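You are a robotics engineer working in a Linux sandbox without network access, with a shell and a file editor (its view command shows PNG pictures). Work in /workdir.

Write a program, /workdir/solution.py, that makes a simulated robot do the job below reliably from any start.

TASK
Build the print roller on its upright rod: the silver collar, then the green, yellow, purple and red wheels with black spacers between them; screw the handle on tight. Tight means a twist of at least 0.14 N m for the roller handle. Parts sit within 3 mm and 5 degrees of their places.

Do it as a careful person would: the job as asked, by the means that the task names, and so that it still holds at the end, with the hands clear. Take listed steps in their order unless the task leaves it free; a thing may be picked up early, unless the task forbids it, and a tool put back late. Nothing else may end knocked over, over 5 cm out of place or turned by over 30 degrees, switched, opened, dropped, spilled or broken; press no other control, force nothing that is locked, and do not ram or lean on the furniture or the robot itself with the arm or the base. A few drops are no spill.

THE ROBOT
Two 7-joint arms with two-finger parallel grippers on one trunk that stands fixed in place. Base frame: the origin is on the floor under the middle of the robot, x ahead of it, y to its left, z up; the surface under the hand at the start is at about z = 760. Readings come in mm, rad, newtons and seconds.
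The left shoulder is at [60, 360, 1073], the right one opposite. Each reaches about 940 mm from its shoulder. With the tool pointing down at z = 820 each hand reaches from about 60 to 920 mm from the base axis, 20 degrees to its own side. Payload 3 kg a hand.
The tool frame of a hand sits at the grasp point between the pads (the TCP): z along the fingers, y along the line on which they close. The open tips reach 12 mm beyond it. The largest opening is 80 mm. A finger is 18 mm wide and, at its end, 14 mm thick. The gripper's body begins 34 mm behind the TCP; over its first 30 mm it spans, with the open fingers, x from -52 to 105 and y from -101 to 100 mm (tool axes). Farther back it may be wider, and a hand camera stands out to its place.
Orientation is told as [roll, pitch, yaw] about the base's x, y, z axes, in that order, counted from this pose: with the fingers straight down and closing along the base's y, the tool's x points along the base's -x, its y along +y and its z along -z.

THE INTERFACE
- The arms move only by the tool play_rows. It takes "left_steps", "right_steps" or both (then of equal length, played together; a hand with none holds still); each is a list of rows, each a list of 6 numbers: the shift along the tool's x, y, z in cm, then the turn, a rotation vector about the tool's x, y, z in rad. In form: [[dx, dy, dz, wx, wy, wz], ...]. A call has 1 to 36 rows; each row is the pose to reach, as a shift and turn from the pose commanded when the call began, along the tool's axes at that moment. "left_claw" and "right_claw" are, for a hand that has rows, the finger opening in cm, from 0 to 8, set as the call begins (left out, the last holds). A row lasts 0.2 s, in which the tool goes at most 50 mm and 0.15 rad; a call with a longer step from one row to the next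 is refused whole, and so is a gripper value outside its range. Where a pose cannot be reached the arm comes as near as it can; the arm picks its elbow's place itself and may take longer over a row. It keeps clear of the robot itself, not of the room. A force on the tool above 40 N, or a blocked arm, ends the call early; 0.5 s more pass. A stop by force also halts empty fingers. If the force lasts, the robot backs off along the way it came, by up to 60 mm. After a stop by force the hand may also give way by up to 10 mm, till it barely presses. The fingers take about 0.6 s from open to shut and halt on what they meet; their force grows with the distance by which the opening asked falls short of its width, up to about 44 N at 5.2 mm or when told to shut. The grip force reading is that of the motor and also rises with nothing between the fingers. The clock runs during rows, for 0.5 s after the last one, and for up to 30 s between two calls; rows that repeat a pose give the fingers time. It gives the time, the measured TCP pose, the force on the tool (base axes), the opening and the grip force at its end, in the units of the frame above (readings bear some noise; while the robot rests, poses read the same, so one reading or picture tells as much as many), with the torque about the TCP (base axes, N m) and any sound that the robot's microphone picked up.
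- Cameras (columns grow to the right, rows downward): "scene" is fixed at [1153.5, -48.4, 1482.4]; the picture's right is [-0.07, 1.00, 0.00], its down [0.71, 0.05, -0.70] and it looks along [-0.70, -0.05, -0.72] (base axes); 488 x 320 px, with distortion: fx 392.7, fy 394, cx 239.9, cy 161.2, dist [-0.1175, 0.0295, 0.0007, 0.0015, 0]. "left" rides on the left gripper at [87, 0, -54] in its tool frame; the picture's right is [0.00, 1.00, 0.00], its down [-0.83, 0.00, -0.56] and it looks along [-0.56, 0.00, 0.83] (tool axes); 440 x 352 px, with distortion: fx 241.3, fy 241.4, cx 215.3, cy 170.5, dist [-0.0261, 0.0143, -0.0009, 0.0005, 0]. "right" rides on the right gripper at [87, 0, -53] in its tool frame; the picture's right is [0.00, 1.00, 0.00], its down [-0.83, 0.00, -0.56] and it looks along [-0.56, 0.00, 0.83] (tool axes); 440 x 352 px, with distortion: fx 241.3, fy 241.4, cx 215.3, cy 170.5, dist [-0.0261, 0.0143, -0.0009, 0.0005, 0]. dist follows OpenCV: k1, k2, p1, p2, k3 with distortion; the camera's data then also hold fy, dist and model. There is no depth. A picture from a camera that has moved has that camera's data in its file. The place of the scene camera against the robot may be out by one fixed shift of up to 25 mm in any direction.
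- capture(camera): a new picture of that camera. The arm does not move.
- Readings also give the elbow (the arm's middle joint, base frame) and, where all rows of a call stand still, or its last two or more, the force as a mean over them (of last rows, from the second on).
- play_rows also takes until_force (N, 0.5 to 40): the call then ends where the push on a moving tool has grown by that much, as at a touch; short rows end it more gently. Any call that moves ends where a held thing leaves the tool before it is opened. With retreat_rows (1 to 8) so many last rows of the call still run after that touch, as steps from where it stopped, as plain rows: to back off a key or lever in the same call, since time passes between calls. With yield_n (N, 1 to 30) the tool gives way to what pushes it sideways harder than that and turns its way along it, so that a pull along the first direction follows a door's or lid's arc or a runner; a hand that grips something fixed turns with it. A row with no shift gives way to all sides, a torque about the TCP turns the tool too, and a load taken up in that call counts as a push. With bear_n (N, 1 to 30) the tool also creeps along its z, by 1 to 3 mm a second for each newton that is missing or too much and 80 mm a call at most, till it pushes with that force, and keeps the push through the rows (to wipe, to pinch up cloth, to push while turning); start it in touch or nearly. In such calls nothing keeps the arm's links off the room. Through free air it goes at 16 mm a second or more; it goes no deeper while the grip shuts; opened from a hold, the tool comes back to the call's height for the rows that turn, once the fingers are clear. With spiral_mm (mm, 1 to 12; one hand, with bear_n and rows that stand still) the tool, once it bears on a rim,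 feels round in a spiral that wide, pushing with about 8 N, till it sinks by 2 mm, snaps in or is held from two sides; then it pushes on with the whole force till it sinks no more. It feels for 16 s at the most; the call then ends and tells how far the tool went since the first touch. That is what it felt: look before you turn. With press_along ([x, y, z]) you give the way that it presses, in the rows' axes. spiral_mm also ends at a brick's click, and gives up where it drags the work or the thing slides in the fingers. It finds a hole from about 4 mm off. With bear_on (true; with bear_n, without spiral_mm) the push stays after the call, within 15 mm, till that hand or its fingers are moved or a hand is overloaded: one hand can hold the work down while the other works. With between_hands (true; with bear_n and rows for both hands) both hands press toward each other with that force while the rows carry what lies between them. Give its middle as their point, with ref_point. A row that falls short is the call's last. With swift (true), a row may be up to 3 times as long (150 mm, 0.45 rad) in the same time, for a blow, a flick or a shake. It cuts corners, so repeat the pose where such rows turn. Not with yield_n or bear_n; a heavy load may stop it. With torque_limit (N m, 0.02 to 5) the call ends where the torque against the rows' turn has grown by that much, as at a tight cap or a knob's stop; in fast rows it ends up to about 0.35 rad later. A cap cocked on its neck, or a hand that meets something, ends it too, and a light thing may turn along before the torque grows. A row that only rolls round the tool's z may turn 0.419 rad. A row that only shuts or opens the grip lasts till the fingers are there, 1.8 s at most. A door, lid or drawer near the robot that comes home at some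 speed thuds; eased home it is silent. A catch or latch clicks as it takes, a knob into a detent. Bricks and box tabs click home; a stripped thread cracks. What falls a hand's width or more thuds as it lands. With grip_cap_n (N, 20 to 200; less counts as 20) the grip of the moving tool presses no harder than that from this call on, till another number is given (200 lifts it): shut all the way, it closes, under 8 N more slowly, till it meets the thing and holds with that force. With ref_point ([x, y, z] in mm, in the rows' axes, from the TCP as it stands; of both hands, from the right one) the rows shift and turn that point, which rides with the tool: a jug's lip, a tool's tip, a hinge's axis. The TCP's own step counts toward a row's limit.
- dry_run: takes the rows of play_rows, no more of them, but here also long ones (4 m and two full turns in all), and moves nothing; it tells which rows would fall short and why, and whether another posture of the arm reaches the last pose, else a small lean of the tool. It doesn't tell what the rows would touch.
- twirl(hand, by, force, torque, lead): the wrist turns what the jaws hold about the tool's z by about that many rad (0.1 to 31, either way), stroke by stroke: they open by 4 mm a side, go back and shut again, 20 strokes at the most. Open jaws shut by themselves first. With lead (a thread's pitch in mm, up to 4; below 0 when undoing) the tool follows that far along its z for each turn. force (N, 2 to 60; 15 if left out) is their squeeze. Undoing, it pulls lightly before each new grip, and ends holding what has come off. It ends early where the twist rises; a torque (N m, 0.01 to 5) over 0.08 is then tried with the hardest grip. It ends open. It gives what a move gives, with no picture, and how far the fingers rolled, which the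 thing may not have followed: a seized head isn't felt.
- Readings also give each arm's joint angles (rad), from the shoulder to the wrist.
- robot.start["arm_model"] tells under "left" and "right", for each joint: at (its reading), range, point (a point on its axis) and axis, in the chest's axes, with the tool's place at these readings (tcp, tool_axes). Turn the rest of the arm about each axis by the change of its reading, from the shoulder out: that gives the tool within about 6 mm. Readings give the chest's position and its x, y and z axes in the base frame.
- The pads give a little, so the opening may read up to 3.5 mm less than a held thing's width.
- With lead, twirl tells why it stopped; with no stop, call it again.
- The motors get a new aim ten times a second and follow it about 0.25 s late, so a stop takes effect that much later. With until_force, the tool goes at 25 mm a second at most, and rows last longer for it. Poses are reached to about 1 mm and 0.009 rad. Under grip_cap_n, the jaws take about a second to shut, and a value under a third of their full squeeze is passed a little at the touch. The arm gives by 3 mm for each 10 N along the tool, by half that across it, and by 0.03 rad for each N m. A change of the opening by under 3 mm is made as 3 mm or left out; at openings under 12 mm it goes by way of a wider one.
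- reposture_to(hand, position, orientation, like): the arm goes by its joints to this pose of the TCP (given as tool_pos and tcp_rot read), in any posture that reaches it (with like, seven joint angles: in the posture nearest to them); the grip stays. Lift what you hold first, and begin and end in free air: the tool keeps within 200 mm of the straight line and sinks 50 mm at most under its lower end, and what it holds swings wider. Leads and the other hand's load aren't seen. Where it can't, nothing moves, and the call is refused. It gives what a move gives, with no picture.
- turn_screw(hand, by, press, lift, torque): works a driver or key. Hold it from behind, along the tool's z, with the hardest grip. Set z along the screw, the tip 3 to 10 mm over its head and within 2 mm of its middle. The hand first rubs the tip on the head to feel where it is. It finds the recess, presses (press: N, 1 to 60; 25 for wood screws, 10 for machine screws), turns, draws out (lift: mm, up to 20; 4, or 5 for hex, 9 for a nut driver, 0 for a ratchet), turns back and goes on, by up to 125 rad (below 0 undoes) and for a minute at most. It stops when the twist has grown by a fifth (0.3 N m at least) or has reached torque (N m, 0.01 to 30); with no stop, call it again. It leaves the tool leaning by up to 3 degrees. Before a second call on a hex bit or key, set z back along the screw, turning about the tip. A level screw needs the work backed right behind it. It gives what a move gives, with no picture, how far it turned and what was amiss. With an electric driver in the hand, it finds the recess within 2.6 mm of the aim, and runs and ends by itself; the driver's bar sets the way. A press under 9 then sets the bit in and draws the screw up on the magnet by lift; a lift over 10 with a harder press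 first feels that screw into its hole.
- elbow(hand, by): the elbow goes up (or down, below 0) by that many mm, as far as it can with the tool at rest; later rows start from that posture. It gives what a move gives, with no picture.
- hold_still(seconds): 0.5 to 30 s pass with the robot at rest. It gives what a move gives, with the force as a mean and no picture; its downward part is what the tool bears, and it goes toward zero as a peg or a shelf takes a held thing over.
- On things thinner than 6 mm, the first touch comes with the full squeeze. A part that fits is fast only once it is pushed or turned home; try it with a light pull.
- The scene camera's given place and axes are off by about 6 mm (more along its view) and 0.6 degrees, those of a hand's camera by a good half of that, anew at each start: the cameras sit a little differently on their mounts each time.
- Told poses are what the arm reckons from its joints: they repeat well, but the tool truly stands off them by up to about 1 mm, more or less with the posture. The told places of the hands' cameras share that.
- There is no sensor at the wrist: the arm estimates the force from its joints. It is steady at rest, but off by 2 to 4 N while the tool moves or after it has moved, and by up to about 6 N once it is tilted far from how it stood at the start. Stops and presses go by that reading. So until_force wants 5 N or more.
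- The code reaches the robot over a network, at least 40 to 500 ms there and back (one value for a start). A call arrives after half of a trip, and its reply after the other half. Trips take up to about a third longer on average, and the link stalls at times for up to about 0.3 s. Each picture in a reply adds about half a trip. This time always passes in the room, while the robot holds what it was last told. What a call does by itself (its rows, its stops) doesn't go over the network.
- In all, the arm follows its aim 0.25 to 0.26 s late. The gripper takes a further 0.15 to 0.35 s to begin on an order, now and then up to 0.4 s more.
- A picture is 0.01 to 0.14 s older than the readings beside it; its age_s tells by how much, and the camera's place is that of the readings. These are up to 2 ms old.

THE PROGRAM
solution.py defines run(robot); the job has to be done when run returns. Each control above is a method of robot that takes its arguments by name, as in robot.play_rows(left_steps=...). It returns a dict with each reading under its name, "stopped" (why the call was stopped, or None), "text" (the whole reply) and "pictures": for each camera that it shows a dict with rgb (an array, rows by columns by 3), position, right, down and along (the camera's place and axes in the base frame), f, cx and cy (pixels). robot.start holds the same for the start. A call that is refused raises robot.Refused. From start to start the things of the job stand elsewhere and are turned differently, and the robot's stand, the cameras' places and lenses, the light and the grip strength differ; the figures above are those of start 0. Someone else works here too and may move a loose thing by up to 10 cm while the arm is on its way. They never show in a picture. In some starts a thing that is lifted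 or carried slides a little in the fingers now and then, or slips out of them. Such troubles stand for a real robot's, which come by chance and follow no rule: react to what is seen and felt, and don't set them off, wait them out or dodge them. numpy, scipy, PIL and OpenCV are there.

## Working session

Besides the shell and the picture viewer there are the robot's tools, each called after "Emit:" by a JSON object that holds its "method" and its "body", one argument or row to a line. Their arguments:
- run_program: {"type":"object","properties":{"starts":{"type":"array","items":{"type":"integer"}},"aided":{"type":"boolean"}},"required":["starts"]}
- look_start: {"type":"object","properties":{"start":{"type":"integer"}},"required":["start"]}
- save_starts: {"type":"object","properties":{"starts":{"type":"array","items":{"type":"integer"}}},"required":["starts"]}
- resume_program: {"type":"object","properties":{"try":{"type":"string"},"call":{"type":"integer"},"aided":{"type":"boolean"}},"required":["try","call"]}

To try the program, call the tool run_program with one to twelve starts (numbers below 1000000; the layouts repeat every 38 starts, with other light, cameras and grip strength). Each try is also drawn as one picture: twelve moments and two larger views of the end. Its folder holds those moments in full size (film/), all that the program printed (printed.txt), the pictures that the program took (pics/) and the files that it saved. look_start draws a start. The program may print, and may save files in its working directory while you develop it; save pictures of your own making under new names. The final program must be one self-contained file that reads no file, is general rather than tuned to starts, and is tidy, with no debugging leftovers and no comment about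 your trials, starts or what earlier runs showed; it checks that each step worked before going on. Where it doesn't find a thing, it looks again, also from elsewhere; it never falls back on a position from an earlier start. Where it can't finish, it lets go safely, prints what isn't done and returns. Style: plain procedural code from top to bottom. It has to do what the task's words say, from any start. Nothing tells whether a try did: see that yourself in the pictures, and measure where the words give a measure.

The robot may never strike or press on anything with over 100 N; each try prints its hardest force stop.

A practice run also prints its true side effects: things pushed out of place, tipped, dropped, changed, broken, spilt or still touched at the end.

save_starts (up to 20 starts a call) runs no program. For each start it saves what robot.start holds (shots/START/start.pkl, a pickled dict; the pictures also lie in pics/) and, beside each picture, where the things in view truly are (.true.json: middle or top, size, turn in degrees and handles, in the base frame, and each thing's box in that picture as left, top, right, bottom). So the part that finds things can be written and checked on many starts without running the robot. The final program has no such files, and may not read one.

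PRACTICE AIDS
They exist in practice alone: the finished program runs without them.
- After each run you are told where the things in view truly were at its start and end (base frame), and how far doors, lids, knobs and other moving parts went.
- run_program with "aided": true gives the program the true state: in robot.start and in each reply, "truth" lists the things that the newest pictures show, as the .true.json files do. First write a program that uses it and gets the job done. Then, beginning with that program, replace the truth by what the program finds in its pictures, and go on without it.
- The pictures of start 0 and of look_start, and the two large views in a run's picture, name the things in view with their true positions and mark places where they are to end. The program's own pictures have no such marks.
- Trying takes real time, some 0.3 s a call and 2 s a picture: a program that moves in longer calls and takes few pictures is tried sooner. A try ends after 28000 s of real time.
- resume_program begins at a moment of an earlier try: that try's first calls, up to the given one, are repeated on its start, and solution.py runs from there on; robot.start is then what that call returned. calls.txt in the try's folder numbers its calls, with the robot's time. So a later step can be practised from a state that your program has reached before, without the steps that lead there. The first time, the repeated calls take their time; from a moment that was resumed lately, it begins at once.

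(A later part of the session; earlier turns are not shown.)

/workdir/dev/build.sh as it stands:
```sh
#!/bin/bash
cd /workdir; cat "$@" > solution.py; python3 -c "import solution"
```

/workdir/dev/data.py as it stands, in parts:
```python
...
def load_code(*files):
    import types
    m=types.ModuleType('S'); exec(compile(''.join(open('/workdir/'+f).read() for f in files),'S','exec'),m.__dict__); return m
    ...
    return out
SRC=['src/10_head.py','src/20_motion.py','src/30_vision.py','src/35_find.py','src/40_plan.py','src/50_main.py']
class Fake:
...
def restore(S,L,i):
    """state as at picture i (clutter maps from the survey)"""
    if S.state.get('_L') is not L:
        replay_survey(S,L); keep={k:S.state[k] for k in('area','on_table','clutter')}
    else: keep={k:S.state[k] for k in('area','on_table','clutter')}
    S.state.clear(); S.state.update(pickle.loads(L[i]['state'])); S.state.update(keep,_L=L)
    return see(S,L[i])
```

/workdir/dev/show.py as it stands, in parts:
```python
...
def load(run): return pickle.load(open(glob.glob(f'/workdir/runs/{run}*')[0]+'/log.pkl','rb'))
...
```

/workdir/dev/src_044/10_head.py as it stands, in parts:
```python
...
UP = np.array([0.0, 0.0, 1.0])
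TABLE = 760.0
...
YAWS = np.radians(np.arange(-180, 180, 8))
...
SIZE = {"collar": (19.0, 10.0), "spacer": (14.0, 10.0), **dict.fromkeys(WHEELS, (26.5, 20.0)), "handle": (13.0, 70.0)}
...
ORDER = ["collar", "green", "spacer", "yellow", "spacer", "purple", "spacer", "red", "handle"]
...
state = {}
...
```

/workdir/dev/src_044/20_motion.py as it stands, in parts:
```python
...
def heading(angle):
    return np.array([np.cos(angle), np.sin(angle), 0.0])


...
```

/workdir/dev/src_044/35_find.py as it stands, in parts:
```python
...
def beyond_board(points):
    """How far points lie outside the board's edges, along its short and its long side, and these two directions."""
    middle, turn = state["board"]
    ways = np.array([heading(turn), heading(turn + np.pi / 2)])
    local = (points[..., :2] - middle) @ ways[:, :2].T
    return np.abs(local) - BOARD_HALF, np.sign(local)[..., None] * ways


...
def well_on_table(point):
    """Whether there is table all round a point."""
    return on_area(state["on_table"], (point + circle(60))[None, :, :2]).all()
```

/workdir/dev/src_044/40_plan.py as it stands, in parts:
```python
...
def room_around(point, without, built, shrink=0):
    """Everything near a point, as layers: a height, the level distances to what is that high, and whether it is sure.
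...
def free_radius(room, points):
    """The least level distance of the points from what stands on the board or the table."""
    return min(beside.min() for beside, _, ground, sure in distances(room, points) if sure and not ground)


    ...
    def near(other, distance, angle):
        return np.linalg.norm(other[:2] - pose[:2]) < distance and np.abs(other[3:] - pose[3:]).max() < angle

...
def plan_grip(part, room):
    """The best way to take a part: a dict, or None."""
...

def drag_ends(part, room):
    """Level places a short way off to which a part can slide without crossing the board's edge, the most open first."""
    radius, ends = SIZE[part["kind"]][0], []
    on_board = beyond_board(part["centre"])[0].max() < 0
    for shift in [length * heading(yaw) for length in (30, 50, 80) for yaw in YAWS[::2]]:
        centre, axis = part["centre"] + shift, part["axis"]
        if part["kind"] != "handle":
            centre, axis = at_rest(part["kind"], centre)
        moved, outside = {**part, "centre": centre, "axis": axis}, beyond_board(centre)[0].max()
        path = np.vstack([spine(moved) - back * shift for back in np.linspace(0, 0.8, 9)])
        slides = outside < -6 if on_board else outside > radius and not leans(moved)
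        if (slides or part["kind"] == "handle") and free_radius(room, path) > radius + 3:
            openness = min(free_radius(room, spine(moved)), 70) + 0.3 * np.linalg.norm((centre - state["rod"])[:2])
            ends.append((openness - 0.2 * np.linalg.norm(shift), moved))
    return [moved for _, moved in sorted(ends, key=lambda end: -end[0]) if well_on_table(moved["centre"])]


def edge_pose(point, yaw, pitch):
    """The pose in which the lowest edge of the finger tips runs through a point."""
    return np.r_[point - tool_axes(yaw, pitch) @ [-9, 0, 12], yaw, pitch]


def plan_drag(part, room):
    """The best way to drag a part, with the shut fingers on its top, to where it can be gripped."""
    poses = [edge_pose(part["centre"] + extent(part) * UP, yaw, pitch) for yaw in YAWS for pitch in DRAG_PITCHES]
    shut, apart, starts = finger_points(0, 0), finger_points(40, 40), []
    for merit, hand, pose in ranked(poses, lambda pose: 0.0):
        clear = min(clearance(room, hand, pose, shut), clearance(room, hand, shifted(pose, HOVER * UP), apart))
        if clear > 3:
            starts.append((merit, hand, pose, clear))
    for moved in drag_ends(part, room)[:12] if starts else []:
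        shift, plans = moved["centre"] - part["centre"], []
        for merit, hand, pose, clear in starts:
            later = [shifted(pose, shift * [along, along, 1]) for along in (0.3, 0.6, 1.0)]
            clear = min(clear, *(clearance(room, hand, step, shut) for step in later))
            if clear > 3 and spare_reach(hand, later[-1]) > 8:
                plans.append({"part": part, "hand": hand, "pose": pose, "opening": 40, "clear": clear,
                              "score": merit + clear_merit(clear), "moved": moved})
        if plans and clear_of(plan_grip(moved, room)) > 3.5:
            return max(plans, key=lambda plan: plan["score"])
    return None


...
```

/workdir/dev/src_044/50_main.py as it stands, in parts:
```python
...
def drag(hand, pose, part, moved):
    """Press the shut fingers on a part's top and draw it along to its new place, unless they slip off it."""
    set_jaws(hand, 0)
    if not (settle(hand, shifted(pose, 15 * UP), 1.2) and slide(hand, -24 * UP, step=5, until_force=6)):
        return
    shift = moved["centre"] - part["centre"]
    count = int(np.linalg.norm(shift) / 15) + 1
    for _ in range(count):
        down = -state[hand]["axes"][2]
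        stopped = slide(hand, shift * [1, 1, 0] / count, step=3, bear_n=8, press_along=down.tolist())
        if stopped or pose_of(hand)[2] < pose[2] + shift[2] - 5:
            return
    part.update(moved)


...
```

Emit:
{"method": "run_program", "body": {
  "starts": [9,47,85,161],
  "aided": true
}}

```text
start 9: the program ran to its end; ended at 842 s after 330 calls; force stops 0; side effects: none; picture: runs/044_start9/film.png
truly, at the start (base frame, mm): collar middle [573.0, -148.0, 774.0], turned -169.0 degrees; print wheel middle [645.0, -150.0, 779.0], turned -90.0 degrees; spacer ring middle [535.0, 149.0, 774.0], turned 22.0 degrees; print wheel middle [640.0, 250.0, 779.0], turned -90.0 degrees; spacer ring middle [645.0, -228.0, 774.0], turned 31.0 degrees; print wheel middle [645.0, -60.0, 779.0], turned -90.0 degrees; spacer ring middle [699.0, 48.0, 771.0], turned 150.0 degrees; print wheel middle [616.0, 139.0, 779.0], turned 34.0 degrees; roller handle middle [518.0, -199.0, 784.0], turned 77.0 degrees; roller rod middle [645.0, 50.0, 870.0], turned -90.0 degrees; roller work board middle [575.0, 50.0, 782.0], turned -90.0 degrees; bottle cap middle [770.0, 250.0, 766.0], turned -90.0 degrees
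truly, at the end (base frame, mm): print wheel middle [645.0, 50.0, 859.0], turned 44.0 degrees; print wheel middle [645.0, 50.0, 889.0], turned -129.0 degrees; print wheel middle [645.0, 51.0, 919.0], turned -118.0 degrees; print wheel middle [645.0, 51.0, 949.0], turned 18.0 degrees; roller handle middle [645.0, 50.0, 995.0], turned -7.0 degrees; sponge middle [780.0, -510.0, 776.0]; blank drawing sheet middle [795.0, 435.0, 760.0], its own corners [[714.0, 535.0, 760.0], [729.0, 325.0, 760.0], [876.0, 335.0, 760.0], [861.0, 545.0, 760.0]], 100% lying open
Done: the roller is built and its handle is tightened to about 0.34 N m.
real 2425 s, cpu 207 s, 57 pictures

start 47: the program ran to its end; ended at 847 s after 324 calls; force stops 0; side effects: none; picture: runs/044_start47/film.png
truly, at the start (base frame, mm): collar middle [573.0, -148.0, 774.0], turned -169.0 degrees; print wheel middle [645.0, -150.0, 779.0], turned -90.0 degrees; spacer ring middle [535.0, 149.0, 774.0], turned 22.0 degrees; print wheel middle [640.0, 250.0, 779.0], turned -90.0 degrees; spacer ring middle [645.0, -228.0, 774.0], turned 31.0 degrees; print wheel middle [645.0, -60.0, 779.0], turned -90.0 degrees; spacer ring middle [699.0, 48.0, 771.0], turned 150.0 degrees; print wheel middle [616.0, 139.0, 779.0], turned 34.0 degrees; roller handle middle [518.0, -200.0, 784.0], turned 77.0 degrees; roller rod middle [645.0, 50.0, 870.0], turned -90.0 degrees; bottle cap middle [770.0, 250.0, 766.0], turned -90.0 degrees; roller work board middle [575.0, 50.0, 782.0], turned -90.0 degrees; paint jar lid middle [840.0, 265.0, 765.0], turned -70.0 degrees; blank drawing sheet middle [795.0, 435.0, 760.0], its own corners [[714.0, 534.0, 760.0], [729.0, 325.0, 760.0], [876.0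, 335.0, 760.0], [862.0, 545.0, 760.0]], 100% lying open; paint jar lid middle [915.0, 235.0, 794.0], turned -80.0 degrees; white paint jar middle [915.0, 235.0, 779.0], turned -80.0 degrees
truly, at the end (base frame, mm): print wheel middle [645.0, 50.0, 859.0], turned 65.0 degrees; print wheel middle [645.0, 50.0, 889.0], turned -105.0 degrees; print wheel middle [645.0, 50.0, 919.0], turned -94.0 degrees; print wheel middle [644.0, 50.0, 949.0], turned 41.0 degrees; roller handle middle [645.0, 50.0, 995.0], turned 32.0 degrees; sponge middle [780.0, -510.0, 776.0]; blank drawing sheet middle [795.0, 435.0, 760.0], its own corners [[714.0, 534.0, 760.0], [729.0, 325.0, 760.0], [876.0, 335.0, 760.0], [862.0, 545.0, 760.0]], 100% lying open
Done: the roller is built and its handle is tightened to about 0.50 N m.
real 2216 s, cpu 203 s, 57 pictures

start 85: the program ran to its end; ended at 838 s after 321 calls; force stops 1, the hardest at 40 N; side effects: none; picture: runs/044_start85/film.png
truly, at the start (base frame, mm): collar middle [573.0, -148.0, 774.0], turned -169.0 degrees; print wheel middle [645.0, -150.0, 779.0], turned -90.0 degrees; spacer ring middle [535.0, 149.0, 774.0], turned 22.0 degrees; print wheel middle [640.0, 250.0, 779.0], turned -90.0 degrees; spacer ring middle [645.0, -228.0, 774.0], turned 31.0 degrees; print wheel middle [645.0, -60.0, 779.0], turned -90.0 degrees; spacer ring middle [699.0, 48.0, 771.0], turned 150.0 degrees; print wheel middle [616.0, 139.0, 779.0], turned 34.0 degrees; roller handle middle [518.0, -199.0, 784.0], turned 77.0 degrees; roller rod middle [645.0, 50.0, 870.0], turned -90.0 degrees; roller work board middle [575.0, 50.0, 782.0], turned -90.0 degrees; bottle cap middle [770.0, 250.0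, 766.0], turned -90.0 degrees; spare mixing cup middle [810.0, -255.0, 775.0], turned -50.0 degrees; fine liner brush middle [821.0, -390.0, 770.0], turned 0.0 degrees; round paintbrush middle [822.0, -350.0, 771.0], turned 0.0 degrees; sponge middle [780.0, -510.0, 776.0]
truly, at the end (base frame, mm): print wheel middle [645.0, 50.0, 859.0], turned 37.0 degrees; print wheel middle [645.0, 50.0, 889.0], turned -134.0 degrees; print wheel middle [645.0, 51.0, 919.0], turned -125.0 degrees; print wheel middle [644.0, 51.0, 949.0], turned 13.0 degrees; roller handle middle [645.0, 50.0, 995.0], turned 151.0 degrees; sponge middle [780.0, -510.0, 776.0]; blank drawing sheet middle [795.0, 435.0, 760.0], its own corners [[714.0, 535.0, 760.0], [729.0, 325.0, 760.0], [876.0, 335.0, 760.0], [861.0, 545.0, 760.0]], 100% lying open
truly, parts that move: pen drawer slides from 0 (shut) to 320 (open) mm: 0 at the start, 0 to 0 on the way, 0 at the end
Done: the roller is built and its handle is tightened to about 0.29 N m.
real 2241 s, cpu 171 s, 56 pictures

start 161: the program ran to its end; ended at 890 s after 327 calls; force stops 0; side effects: none; picture: runs/044_start161/film.png
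truly, at the start (base frame, mm): collar middle [573.0, -148.0, 774.0], turned -169.0 degrees; print wheel middle [645.0, -150.0, 779.0], turned -90.0 degrees; spacer ring middle [535.0, 149.0, 774.0], turned 22.0 degrees; print wheel middle [640.0, 250.0, 779.0], turned -90.0 degrees; spacer ring middle [645.0, -228.0, 774.0], turned 31.0 degrees; print wheel middle [645.0, -60.0, 779.0], turned -90.0 degrees; spacer ring middle [699.0, 48.0, 771.0], turned 150.0 degrees; print wheel middle [616.0, 139.0, 779.0], turned 34.0 degrees; roller handle middle [518.0, -200.0, 784.0], turned 77.0 degrees; roller rod middle [645.0, 50.0, 870.0], turned -90.0 degrees; roller work board middle [575.0, 50.0, 782.0], turned -90.0 degrees; spare mixing cup middle [810.0, -255.0, 775.0], turned -50.0 degrees; round paintbrush middle [822.0, -350.0, 771.0], turned 0.0 degrees; fine liner brush middle [820.0, -390.0, 770.0], turned 0.0 degrees; wide flat paintbrush middle [763.0, -70.0, 794.0], turned 65.0 degrees; brush rest middle [875.0, -370.0, 770.0], turned -90.0 degrees
truly, at the end (base frame, mm): print wheel middle [646.0, 49.0, 859.0], turned 44.0 degrees; print wheel middle [646.0, 49.0, 889.0], turned -129.0 degrees; print wheel middle [646.0, 49.0, 919.0], turned -116.0 degrees; print wheel middle [646.0, 49.0, 949.0], turned 20.0 degrees; roller handle middle [646.0, 49.0, 995.0], turned 18.0 degrees; sponge middle [780.0, -510.0, 776.0]
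Done: the roller is built and its handle is tightened to about 0.28 N m.
real 2465 s, cpu 200 s, 57 pictures
```

```bash
cd /workdir; cp dev/final_036.py solution.py
```

```text
(no output)
```

```bash
cd /workdir; n=$(grep -n "passed its limit" runs/044_start85/dbg.txt | head -1 | cut -d: -f1); sed -n "$((n-16)),$((n+14))p" runs/044_start85/dbg.txt | cut -c1-240; for s in 9 47 161; do echo == $s; grep -E "^(NUDGE|DRAG|REST|SHORT|EXC)|^GRIP handle" runs/044_start$s/dbg.txt | cut -c1-175; done
```

```text
  #158 t408 r slide<put_on_rod<add [645.1, 51.0, 945.4] [0.0, 0.52, -2.77] F [-1.2, -0.1, -0.5] Tz -0.13 -0.02 gap 52.3  
  #159 t410 r set_jaws<withdraw<put_on_rod [645.0, 51.0, 945.4] [0.0, 0.52, -2.77] F [-1.2, -0.1, -0.2] Tz -0.12 -0.02 gap 74.2  
  #160 t411 r slide<withdraw<put_on_rod [644.3, 50.9, 1012.1] [0.0, 0.52, -2.77] F [-1.0, -0.8, -2.0] Tz 0.0 0.09 gap 74.2  
  #161 t413 r look_from<tops_the_stack<add [599.7, 34.2, 997.7] [0.0, 0.52, -2.77] F [-0.5, -1.1, -1.4] Tz -0.11 0.05 gap 80.0  
 #162 pic35 right look_from<tops_the_stack<add
TOP purple ([644.3, 51.2, 924.3], 'err [-0.7, 1.2, 5.3] tilt 0')
DRAG to [688.2, -205.2, 774.0] spacer right [650.07, -230.44, 792.54, 2.86, 0.21] clear 4.2 score 0.65 [0.0, 0.0, 1.0] err [-1.0, -0.7, -0.1] tilt 0
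  #163 t421 r hover_over<take<add [649.4, -231.1, 837.0] [-0.0, 0.21, 2.86] F [1.5, -0.1, -0.5] Tz -0.08 0.04 gap 40.0  
 #164 pic36 right hover_over<take<add
PARTS r0.79(616,139) s0.70(646,-228) h0.52(617,-220)
DRAG to [674.9, -221.7, 774.0] spacer right [651.76, -228.85, 792.63, 3.0, 0.21] clear 6.0 score 0.70 [0.0, 0.0, 1.0] err [0.5, 0.0, 0.0] tilt 0
  #165 t429 r set_jaws<drag<take [649.2, -231.0, 836.7] [-0.0, 0.21, 2.86] F [0.9, -0.7, -0.5] Tz -0.01 0.08 gap 0.0  
  #166 t430 r settle<drag<take [652.3, -228.3, 808.0] [-0.0, 0.21, 3.0] F [-0.2, -1.0, -0.6] Tz -0.05 -0.04 gap 0.0  
  #167 t432 r slide<drag<take [652.1, -228.7, 792.5] [0.0, 0.21, 3.0] F [0.0, -2.3, -0.8] Tz 0.0 0.09 gap 0.0 STOP stopped in row 5 (right hand): the force on the tool changed by as much as was asked; the commanded pose now lies on the row'
  #168 t433 r slide<drag<take [660.7, -226.7, 792.4] [0.0, 0.21, 3.0] F [-6.0, -2.1, 7.0] Tz 0.02 0.1 gap 0.0  
  #169 t435 r slide<drag<take [671.0, -224.3, 792.5] [0.0, 0.21, 3.0] F [-5.3, -2.3, 8.8] Tz 0.07 0.03 gap 0.0  
  #170 t436 r slide<drag<take [677.1, -223.2, 792.4] [0.0, 0.21, 3.0] F [0.7, -1.9, 0.2] Tz 0.06 0.04 gap 9.9 STOP stopped in row 4 (right hand): the force on the tool passed its limit at 40 N (the readings are from after the stop); the com
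  #171 t437 r slide<take<add [677.2, -224.0, 837.3] [0.0, 0.21, 3.0] F [-1.0, 0.3, -3.1] Tz -0.03 -0.01 gap 0.0  
DRAG to [674.9, -221.7, 774.0] spacer right [651.76, -227.09, 792.63, 3.28, 0.21] clear 3.3 score 0.70 [0.0, 0.0, 1.0] err [0.5, 0.0, 0.0] tilt 0
  #172 t443 r hover_over<take<add [652.1, -227.1, 838.6] [0.0, 0.21, -3.0] F [0.0, -1.4, -1.7] Tz -0.07 -0.06 gap 40.0  
 #173 pic37 right hover_over<take<add
PARTS r0.79(616,139) s0.74(659,-224) h0.60(617,-220)
GRIP spacer right [659.44, -224.17, 785.06, -0.07, 0.52] clear 9.0 score 0.74 [0.0, 0.0, 1.0] err [0.4, 0.8, -0.0] tilt 0
  #174 t452 r hover_over<take<add [656.1, -224.9, 1010.9] [0.0, 0.0, 1.6] F [0.6, -2.5, -2.6] Tz -0.15 0.0 gap 48.0  
  #175 t457 r hover_over<take<add [659.0, -224.7, 867.0] [0.0, 0.52, -0.06] F [0.8, -1.0, -1.4] Tz 0.1 -0.09 gap 48.0  
  #176 t458 r hover_over<take<add [659.6, -223.8, 830.3] [0.0, 0.52, -0.06] F [0.8, -0.5, -1.0] Tz -0.18 -0.01 gap 48.0  
 #177 pic38 right hover_over<take<add
PARTS r0.79(616,139) s0.76(658,-225) h0.61(616,-222)
GRIP spacer right [658.05, -225.21, 785.11, -0.07, 0.52] clear 7.4 score 0.76 [0.0, 0.0, 1.0] err [-0.9, -0.2, 0.0] tilt 0
  #178 t462 r settle<lower_to<pinch [658.3, -225.3, 809.8] [0.0, 0.52, -0.07] F [0.4, -1.5, -0.4] Tz -0.12 0.01 gap 48.0  
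  #179 t464 r slide<lower_to<pinch [658.1, -225.6, 785.2] [0.0, 0.52, -0.08] F [0.7, -1.6, -0.8] Tz -0.07 0.01 gap 48.0  
== 9
NUDGE to [707.4, 35.9, 765.0] spacer left [709.38, 45.98, 785.23, 0.49, 0.45] clear 3.2 score 0.72 [0.52, -0.02, 0.85] err [0.8, -1.4, 0.5] tilt 31
NUDGE to [707.9, 38.2, 765.0] spacer left [709.16, 48.26, 785.23, 0.56, 0.45] clear 3.4 score 0.74 [0.45, 0.04, 0.89] err [0.6, 0.2, -0.4] tilt 31
DRAG to [747.9, 107.4, 765.0] spacer left [706.64, 36.91, 784.89, 0.77, 0.52] clear 3.7 score 0.74 [0.0, 0.0, 1.0] err [8.9, -9.8, -6.0] tilt 31
DRAG to [746.9, 105.6, 765.0] spacer left [705.58, 35.07, 784.93, 0.77, 0.52] clear 3.7 score 0.74 [0.0, 0.0, 1.0] err [-0.1, 0.3, 0.0] tilt 0
REST [508.49, 260.02, 785.68, -3.12, 0.54]
GRIP handle right [618.83, -221.82, 786.29, 2.92, 0.52] clear 21.2 score 0.60 [0.22, 0.97, -0.08] err [-1.2, 0.2, 0.4] tilt 90
GRIP handle right [620.43, -221.63, 786.19, 2.94, 0.52] clear 21.4 score 0.46 [0.2, 0.98, -0.04] err [0.4, 0.4, 0.3] tilt 90
REST [507.01, -179.29, 787.1, -0.88, 0.53]
GRIP handle right [498.05, -187.91, 786.14, 0.68, -0.31] clear 35.7 score 0.60 [-0.78, -0.63, -0.03] err [5.4, -4.3, -1.0] tilt 94
GRIP handle right [493.55, -183.39, 787.04, 0.71, -0.34] clear 44.8 score 0.49 [-0.76, -0.65, -0.06] err [0.6, 0.4, -0.3] tilt 94
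REST [566.32, -182.76, 815.67, -1.96, 1.3]
GRIP handle right [567.51, -180.64, 826.89, 3.28, 0.52] clear 101.1 score 0.60 [0.0, 0.0, 1.0] err [64.5, -4.6, -20.0] tilt 94
GRIP handle right [567.76, -179.62, 826.89, 3.28, 0.52] clear 101.1 score 0.57 [0.0, 0.0, 1.0] err [0.8, 0.4, 0.0] tilt 0
== 47
NUDGE to [704.9, 36.7, 765.0] spacer left [704.76, 45.13, 785.23, 0.42, 0.45] clear 3.2 score 0.70 [0.48, 0.01, 0.88] err [-1.0, -0.4, 0.0] tilt 31
NUDGE to [705.1, 37.5, 765.0] spacer left [704.94, 45.95, 785.23, 0.42, 0.45] clear 3.2 score 0.74 [0.54, 0.01, 0.84] err [-0.8, 0.4, 0.8] tilt 31
DRAG to [745.1, 106.8, 765.0] spacer left [703.77, 36.26, 784.89, 0.77, 0.52] clear 3.7 score 0.74 [0.0, 0.0, 1.0] err [6.1, -10.5, -6.0] tilt 31
DRAG to [746.7, 103.0, 765.0] spacer left [705.43, 32.48, 784.95, 0.77, 0.52] clear 3.7 score 0.77 [0.0, 0.0, 1.0] err [-0.3, -0.3, 0.1] tilt 0
REST [506.4, 260.29, 785.58, -3.12, 0.55]
GRIP handle right [618.51, -220.8, 785.63, 2.91, 0.52] clear 20.8 score 0.57 [0.23, 0.97, -0.06] err [-1.5, 1.2, -0.3] tilt 90
GRIP handle right [619.63, -222.75, 786.05, 2.94, 0.52] clear 21.4 score 0.53 [0.2, 0.98, -0.07] err [-0.4, -0.7, 0.2] tilt 90
REST [506.03, -179.37, 788.01, -0.89, 0.52]
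GRIP handle right [498.28, -187.09, 787.06, 0.68, -0.33] clear 45.4 score 0.60 [-0.78, -0.63, -0.05] err [6.6, -6.5, -0.2] tilt 94
GRIP handle right [491.98, -179.04, 786.08, 0.71, -0.33] clear 33.9 score 0.49 [-0.76, -0.65, -0.05] err [0.1, 1.7, -1.2] tilt 94
REST [563.95, -181.11, 815.72, -1.96, 1.29]
GRIP handle right [566.12, -179.86, 826.89, 3.28, 0.52] clear 101.1 score 0.60 [0.0, 0.0, 1.0] err [65.1, -7.9, -20.0] tilt 93
GRIP handle right [564.21, -179.64, 826.89, 3.28, 0.52] clear 101.1 score 0.49 [0.0, 0.0, 1.0] err [0.2, -0.6, 0.0] tilt 0
== 161
NUDGE to [709.1, 38.0, 765.0] spacer left [710.31, 48.32, 785.23, 0.56, 0.45] clear 4.1 score 0.77 [0.48, -0.01, 0.87] err [1.7, 0.2, 0.1] tilt 31
NUDGE to [707.0, 36.8, 765.0] spacer left [708.91, 46.94, 785.23, 0.49, 0.45] clear 4.0 score 0.78 [0.47, -0.03, 0.88] err [0.3, -0.5, -0.3] tilt 31
DRAG to [747.0, 106.1, 765.0] spacer left [705.69, 35.56, 784.89, 0.77, 0.52] clear 3.7 score 0.78 [0.0, 0.0, 1.0] err [8.0, -11.2, -6.0] tilt 31
DRAG to [747.7, 103.1, 765.0] spacer left [706.41, 32.59, 784.86, 0.77, 0.52] clear 3.7 score 0.80 [0.0, 0.0, 1.0] err [-0.3, -1.2, -0.0] tilt 0
REST [506.47, 258.56, 785.7, -3.12, 0.55]
GRIP handle right [619.87, -220.82, 785.61, 2.93, 0.52] clear 20.6 score 0.64 [0.21, 0.98, -0.05] err [-0.1, 1.2, -0.3] tilt 90
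GRIP handle right [620.04, -222.31, 786.49, 2.94, 0.52] clear 21.2 score 0.59 [0.2, 0.98, -0.07] err [0.0, -0.3, 0.6] tilt 90
REST [507.83, -180.31, 788.5, -0.9, 0.52]
GRIP handle right [499.91, -187.28, 787.24, 0.68, -0.34] clear 47.4 score 0.60 [-0.78, -0.63, -0.06] err [8.2, -7.8, -0.1] tilt 94
GRIP handle right [492.71, -178.58, 787.14, 0.7, -0.33] clear 46.3 score 0.55 [-0.76, -0.65, -0.05] err [0.9, 1.2, -0.1] tilt 94
REST [567.58, -182.66, 815.95, -1.96, 1.29]
GRIP handle right [568.72, -180.47, 826.89, 3.28, 0.52] clear 101.1 score 0.60 [0.0, 0.0, 1.0] err [67.7, -9.5, -20.0] tilt 93
GRIP handle right [569.91, -180.13, 826.89, 3.28, 0.52] clear 101.1 score 0.59 [0.0, 0.0, 1.0] err [0.9, -0.1, 0.0] tilt 0
```

```bash
cd /workdir; cat > /tmp/t24.py <<'EOF'
import glob,re,pickle,numpy as np
for d in sorted(glob.glob('runs/0*_start*')):
    if not(29<=int(d[5:8])<=44) or int(d[5:8]) in(38,41,42): continue
    try: lines=open(d+'/dbg.txt').read().split('\n')
    except FileNotFoundError: continue
    if not any('slide<drag' in l for l in lines): continue
    L=pickle.load(open(d+'/log.pkl','rb'))
    groups=[]; cur=None; pic=None
    for l in lines:
        m=re.match(r' #\d+ pic(\d+)',l)
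        if m:
            pic=int(m.group(1))
            if cur: cur['after']=pic; groups.append(cur); cur=None
        m=re.match(r'  #\d+ t\d+ (\w) slide<drag\S* (\[.*?\]) (\[.*?\])',l)
        if m:
            cur=cur or dict(before=pic,P=[],rot=eval(m.group(3)),stop=False)
            cur['P'].append(eval(m.group(2))); cur['stop']|='passed its limit' in l
    for g in groups:
        P=np.array(g['P']); 
        def ring(i,near):
            T=[t for t in L[i]['truth'] or [] if t['name']=='spacer ring' and t['centre'][2]<800]
            return min(T,key=lambda t:np.linalg.norm(np.array(t['centre'][:2])-near[:2])) if T else None
        a,b=ring(g['before'],P[0]),ring(g['after'],P[-1])
        if not a or not b or a['tilt']>5: continue
        hm=(P[-1]-P[0])[:2]; rm=np.subtract(b['centre'],a['centre'])[:2]
        rel=np.degrees(np.arctan2(hm[1],hm[0])-g['rot'][2]); rel=(rel+180)%360-180
        print(d[5:].ljust(13),'board' if a['centre'][2]>770 else 'mat  ','pitch %2.0f'%np.degrees(g['rot'][1]),'dir %4.0f'%rel,'hand %3.0f ring %3.0f slip %3.0f'%(np.linalg.norm(hm),np.linalg.norm(rm),np.linalg.norm(hm-rm)),'tilt',b['tilt'],'STOP' if g['stop'] else '')
EOF
python3 /tmp/t24.py
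```

```text
030_start47   mat   pitch 30 dir   -1 hand  79 ring  79 slip   1 tilt 0 
030_start85   board pitch 12 dir  120 hand  53 ring  30 slip  23 tilt 90 
030_start95   mat   pitch 12 dir -129 hand  48 ring  48 slip   0 tilt 0 
035_start123  mat   pitch 30 dir   23 hand  79 ring  79 slip   0 tilt 0 
035_start161  mat   pitch 30 dir   -1 hand  80 ring  79 slip   1 tilt 0 
035_start90   mat   pitch 30 dir  -33 hand  50 ring  49 slip   2 tilt 0 
037_start47   mat   pitch 30 dir   24 hand  78 ring  79 slip   1 tilt 0 
037_start90   mat   pitch 40 dir  -32 hand  49 ring  50 slip   0 tilt 0 
039_start128  mat   pitch 22 dir   -1 hand  79 ring  80 slip   1 tilt 0 
039_start166  mat   pitch 22 dir    7 hand  78 ring  80 slip   3 tilt 0 
039_start52   mat   pitch 22 dir   -0 hand  80 ring  80 slip   0 tilt 0 
039_start90   mat   pitch 40 dir  -34 hand  50 ring  50 slip   1 tilt 0 
040_start161  mat   pitch 30 dir   -0 hand  79 ring  78 slip   2 tilt 0 
040_start161  board pitch 12 dir  114 hand  79 ring  64 slip  15 tilt 0 
040_start85   mat   pitch 30 dir  -24 hand  79 ring  78 slip   1 tilt 0 
043_start123  mat   pitch 30 dir   15 hand  79 ring  80 slip   1 tilt 0 
043_start128  mat   pitch 22 dir   15 hand  79 ring  80 slip   2 tilt 0 
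043_start161  mat   pitch 30 dir   15 hand  79 ring  79 slip   1 tilt 1 
043_start161  board pitch 12 dir  128 hand  53 ring  21 slip  33 tilt 0 
043_start161  mat   pitch 12 dir  105 hand  78 ring  79 slip   0 tilt 0 
043_start52   mat   pitch 26 dir  -17 hand  80 ring  79 slip   1 tilt 0 
043_start57   mat   pitch 12 dir -146 hand  28 ring  29 slip   1 tilt 0 
043_start85   mat   pitch 30 dir   15 hand  79 ring  80 slip   2 tilt 0 
043_start9    mat   pitch 30 dir   15 hand  80 ring  80 slip   0 tilt 0 
043_start9    board pitch 12 dir  113 hand  27 ring  13 slip  13 tilt 24 STOP
043_start9    mat   pitch 13 dir  105 hand  79 ring  80 slip   2 tilt 0 
043_start90   mat   pitch 26 dir   -1 hand  79 ring  80 slip   1 tilt 0 
044_start161  mat   pitch 30 dir   15 hand  79 ring  79 slip   1 tilt 0 
044_start47   mat   pitch 30 dir   15 hand  78 ring  79 slip   1 tilt 0 
044_start85   mat   pitch 30 dir   14 hand  79 ring  80 slip   2 tilt 0 
044_start85   board pitch 12 dir -159 hand  26 ring  14 slip  11 tilt 0 STOP
044_start9    mat   pitch 30 dir   16 hand  79 ring  78 slip   1 tilt 0 
```

```bash
cd /workdir; cat > /tmp/t25.py <<'EOF'
import sys,time; sys.path.insert(0,'/workdir/dev')
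from data import *
S=load_code(*SRC)
for run in sys.argv[1:]:
    L=pickle.load(open(f'/workdir/runs/{run}/log.pkl','rb'))
    v=restore(S,L,7); S.state['failed']=[]; S.state['parts']=[]
    rod=S.state['rod']; print(run,'rod',rod.round())
    for built in ([],S.ORDER[:6]):
        for r in (52,62):
            row=[]
            for a in range(-180,180,20):
                c=rod+r*S.heading(np.radians(a)); c[2]=774
                if S.beyond_board(c)[0].max()>0: row.append(' off'); continue
                p={'kind':'spacer','centre':c,'axis':S.UP,'score':.8}; g=None
                for sh in (0,12,40):
                    g=S.plan_grip(p,S.room_around(c,p,built,sh))
                    if g: break
                row.append('%4.0f'%g['clear'] if g else '  --')
            print(' built',len(built),'r',r,''.join(row),flush=True)
print('angle       ',''.join('%4d'%a for a in range(-180,180,20)))
EOF
(timeout 560 python3 /tmp/t25.py 044_start9 043_start98 > /tmp/a.txt 2>&1 & timeout 560 python3 /tmp/t25.py 043_start90 043_start57 > /tmp/b.txt 2>&1; wait); cat /tmp/a.txt /tmp/b.txt
```

```text
044_start9 rod [646.  50. 972.]
 built 0 r 52    4   4   4   4   4   4   3   1 off off off  --  --   4   4   4   4   4
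 built 0 r 62   11  11  11   5  10   5   4   2 off off off   4   3   4  10   5   9  10
 built 6 r 52   --  --  --  --  --  --  --  -- off off off  --  --  --  --  --  --  --
 built 6 r 62    2   2   2   3   3   3   2   1 off off off   1   2   3   2   2   2   2
043_start98 rod [646.   0. 972.]
 built 0 r 52    4   4   4   4   4   4   2  -- off off off  --   2   4   4   4   4   4
 built 0 r 62   11  11   9   5   8   4   3   2 off off off   3  11   5   9   5  10  11
 built 6 r 52   --  --  --  --  --  --  --  -- off off off  --  --  --  --  --  --  --
 built 6 r 62    2   2   2   2   2   2   2   1 off off off   1   3   2   3   3   3   3
angle        -180-160-140-120-100 -80 -60 -40 -20   0  20  40  60  80 100 120 140 160
043_start90 rod [696.  50. 972.]
 built 0 r 52    4   4   4   4   4   4   3  -- off off off  --   1   4   4   4   4   4
 built 0 r 62   12  11  11   5   8   4   4   5 off off off   4   4   5  11   5  11  11
 built 6 r 52   --  --  --  --  --  --  --  -- off off off  --  --  --  --  --  --  --
 built 6 r 62    2   3   3   3   3   2   2  -- off off off   1   2   2   3   3   3   3
043_start57 rod [695. -51. 972.]
 built 0 r 52    4   4   4   4   4   4   1  -- off off off  --   4   4   4   4   4   4
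 built 0 r 62   11  11  10   5   9   4   4   2 off off off   3   9   9   8  10  10  11
 built 6 r 52   --  --  --  --  --  --  --  -- off off off  --  --  --  --  --  --  --
 built 6 r 62    2   2   3   3   3   2   2   2 off off off  --   2   2   2   2   2   2
angle        -180-160-140-120-100 -80 -60 -40 -20   0  20  40  60  80 100 120 140 160
```

```bash
cd /workdir; python3 - <<'EOF'
p='src/40_plan.py'; s=open(p).read()
old=s[s.index('def drag_ends'):s.index('def edge_pose')]
new='''def drag_ends(part, room):
    """Places on the mat a short way off to which a disc can slide, the most open first."""
    (radius, length), ends = SIZE[part["kind"]], []
    for shift in [distance * heading(yaw) for distance in (30, 50, 80) for yaw in YAWS[::2]]:
        centre = np.r_[(part["centre"] + shift)[:2], TABLE + length / 2]
        path = centre - np.outer(np.linspace(0, 0.8, 9), shift)
        if beyond_board(centre)[0].max() > radius + 1 and free_radius(room, path) > radius + 3:
            openness = min(free_radius(room, centre[None]), 70) + 0.3 * np.linalg.norm((centre - state["rod"])[:2])
            ends.append((openness - 0.2 * np.linalg.norm(shift), {**part, "centre": centre, "axis": UP}))
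    return [moved for _, moved in sorted(ends, key=lambda end: -end[0]) if well_on_table(moved["centre"])]


'''
s=s.replace(old,new)
old='''    """The best way to drag a part, with the shut fingers on its top, to where it can be gripped."""
'''
new='''    """The best way to drag a disc over the mat, with the shut fingers on its top, to where it can be gripped.

    The board's wood holds a disc back more than the fingers do, so none is dragged there.
    """
    if part["kind"] == "handle" or beyond_board(part["centre"])[0].max() < 0:
        return None
'''
assert s.count(old)==1; s=s.replace(old,new); open(p,'w').write(s)
p='src/50_main.py'; s=open(p).read()
old="Press the shut fingers on a part's top and draw it"; assert s.count(old)==1
s=s.replace(old,"Press the shut fingers on a disc's top and draw it"); open(p,'w').write(s)
EOF
awk 'length>120' src/*.py
(timeout 560 python3 /tmp/t19.py 044_start9 044_start85 030_start47 043_start90 043_start52 > /tmp/a.txt 2>&1 & timeout 560 sh -c "python3 /tmp/t19.py 043_start57 043_start98 043_start128; python3 /tmp/t22.py 044_start85" > /tmp/b.txt 2>&1; wait); cut -c1-260 /tmp/a.txt /tmp/b.txt
```

```text
044_start9 survey [699.8  46.6 771.5] [ 0.52 -0.02  0.85] l26/y28/c3 push [  8. -11.] aside 11 15s
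044_start9 hover [699.6  48.2 770.6] [0.45 0.04 0.89] l26/y32/c3 push [  8. -10.] aside 11 18s
044_start85 survey [696.9  49.7 771.1] [ 0.5  -0.03  0.87] l26/y24/c3 push [  7. -11.] aside 8 25s
044_start85 hover [697.7  47.5 771.8] [0.54 0.01 0.84] l26/y24/c3 push [  7. -11.] aside 8 20s
030_start47 survey [696.8  47.5 771.4] [0.52 0.   0.86] l26/y24/c3 push [  7. -11.] aside 11 26s
030_start47 hover [699.3  47.6 770.5] [0.43 0.03 0.9 ] l26/y28/c3 push [  8. -10.] aside 11 10s
043_start90 survey [748.  106.3 772.1] [ 0.58 -0.    0.81] l26/y76/c13 push [14. -3.] aside 4 9s
043_start90 hover [747.7 104.1 772.1] [0.58 0.   0.81] l26/y76/c13 push [14. -3.] aside 4 8s
043_start52 survey [747.7 103.9 771.2] [ 0.48 -0.03  0.88] l40/y76/c6 push [14. -3.] aside 11 7s
043_start52 hover [746.2 102.5 772.6] [0.64 0.04 0.77] l40/y76/c4 push [14. -3.] aside 11 6s
043_start57 survey [708.3 239.3 775.9] [0.   0.25 0.97] l15/y-92/c14 False 1s
043_start57 survey [750.3  41.2 770.9] [ 0.47 -0.01  0.88] l0/y-180/c3 False 2s
043_start98 survey [696.7 -50.6 772.7] [ 0.64 -0.    0.77] r24/y-12/c3 False 2s
043_start98 hover [697.3 -52.1 772.6] [0.65 0.02 0.76] r24/y-12/c3 False 2s
043_start128 survey [744.  108.1 772.8] [ 0.61 -0.02  0.79] l26/y76/c11 push [14. -3.] aside 4 11s
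043_start128 hover [746.8 103.3 772.5] [0.61 0.02 0.79] l26/y76/c13 push [14. -3.] aside 4 13s
044_start85 36 [('r', [616.0, 139.0, 779.0], [0.0, 0.0, 1.0]), ('s', [646.0, -228.0, 774.0], [0.0, 0.0, 1.0]), ('h', [617.0, -220.0, 781.0], [0.17, 0.99, -0.04])] r0/y172/c2 False 1s
044_start85 37 [('r', [616.0, 139.0, 779.0], [0.0, 0.0, 1.0]), ('s', [659.0, -224.0, 774.0], [0.0, 0.0, 1.0]), ('h', [617.0, -220.0, 782.0], [0.18, 0.98, -0.04])] r30/y-4/c9 False 3s
```

```bash
cd /workdir; mkdir -p dev/src_045 && cp src/*.py dev/src_045/; dev/build.sh src/*.py; cp solution.py dev/final_045.py; python3 - <<'EOF'
import ast,re,collections
s=open('/workdir/solution.py').read(); t=ast.parse(s)
names=[n.name for n in t.body if isinstance(n,(ast.FunctionDef,ast.ClassDef))]+[x.id for n in t.body if isinstance(n,ast.Assign) for g in n.targets for x in ast.walk(g) if isinstance(x,ast.Name)]
used=collections.Counter(n.id for n in ast.walk(t) if isinstance(n,ast.Name) and isinstance(n.ctx,ast.Load))
print('unused',[n for n in names if not used[n]],'dup',[n for n,c in collections.Counter(names).items() if c>1])
print(len(s.split('\n')),'lines; longest',max(map(len,s.split('\n'))), re.findall(r'truth|open\(|pickle|_p\(',s))
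EOF
md5sum solution.py
```

```text
unused ['run'] dup []
1500 lines; longest 119 []
ea68edecbdaeeadbccb93354a151ae72  solution.py
```

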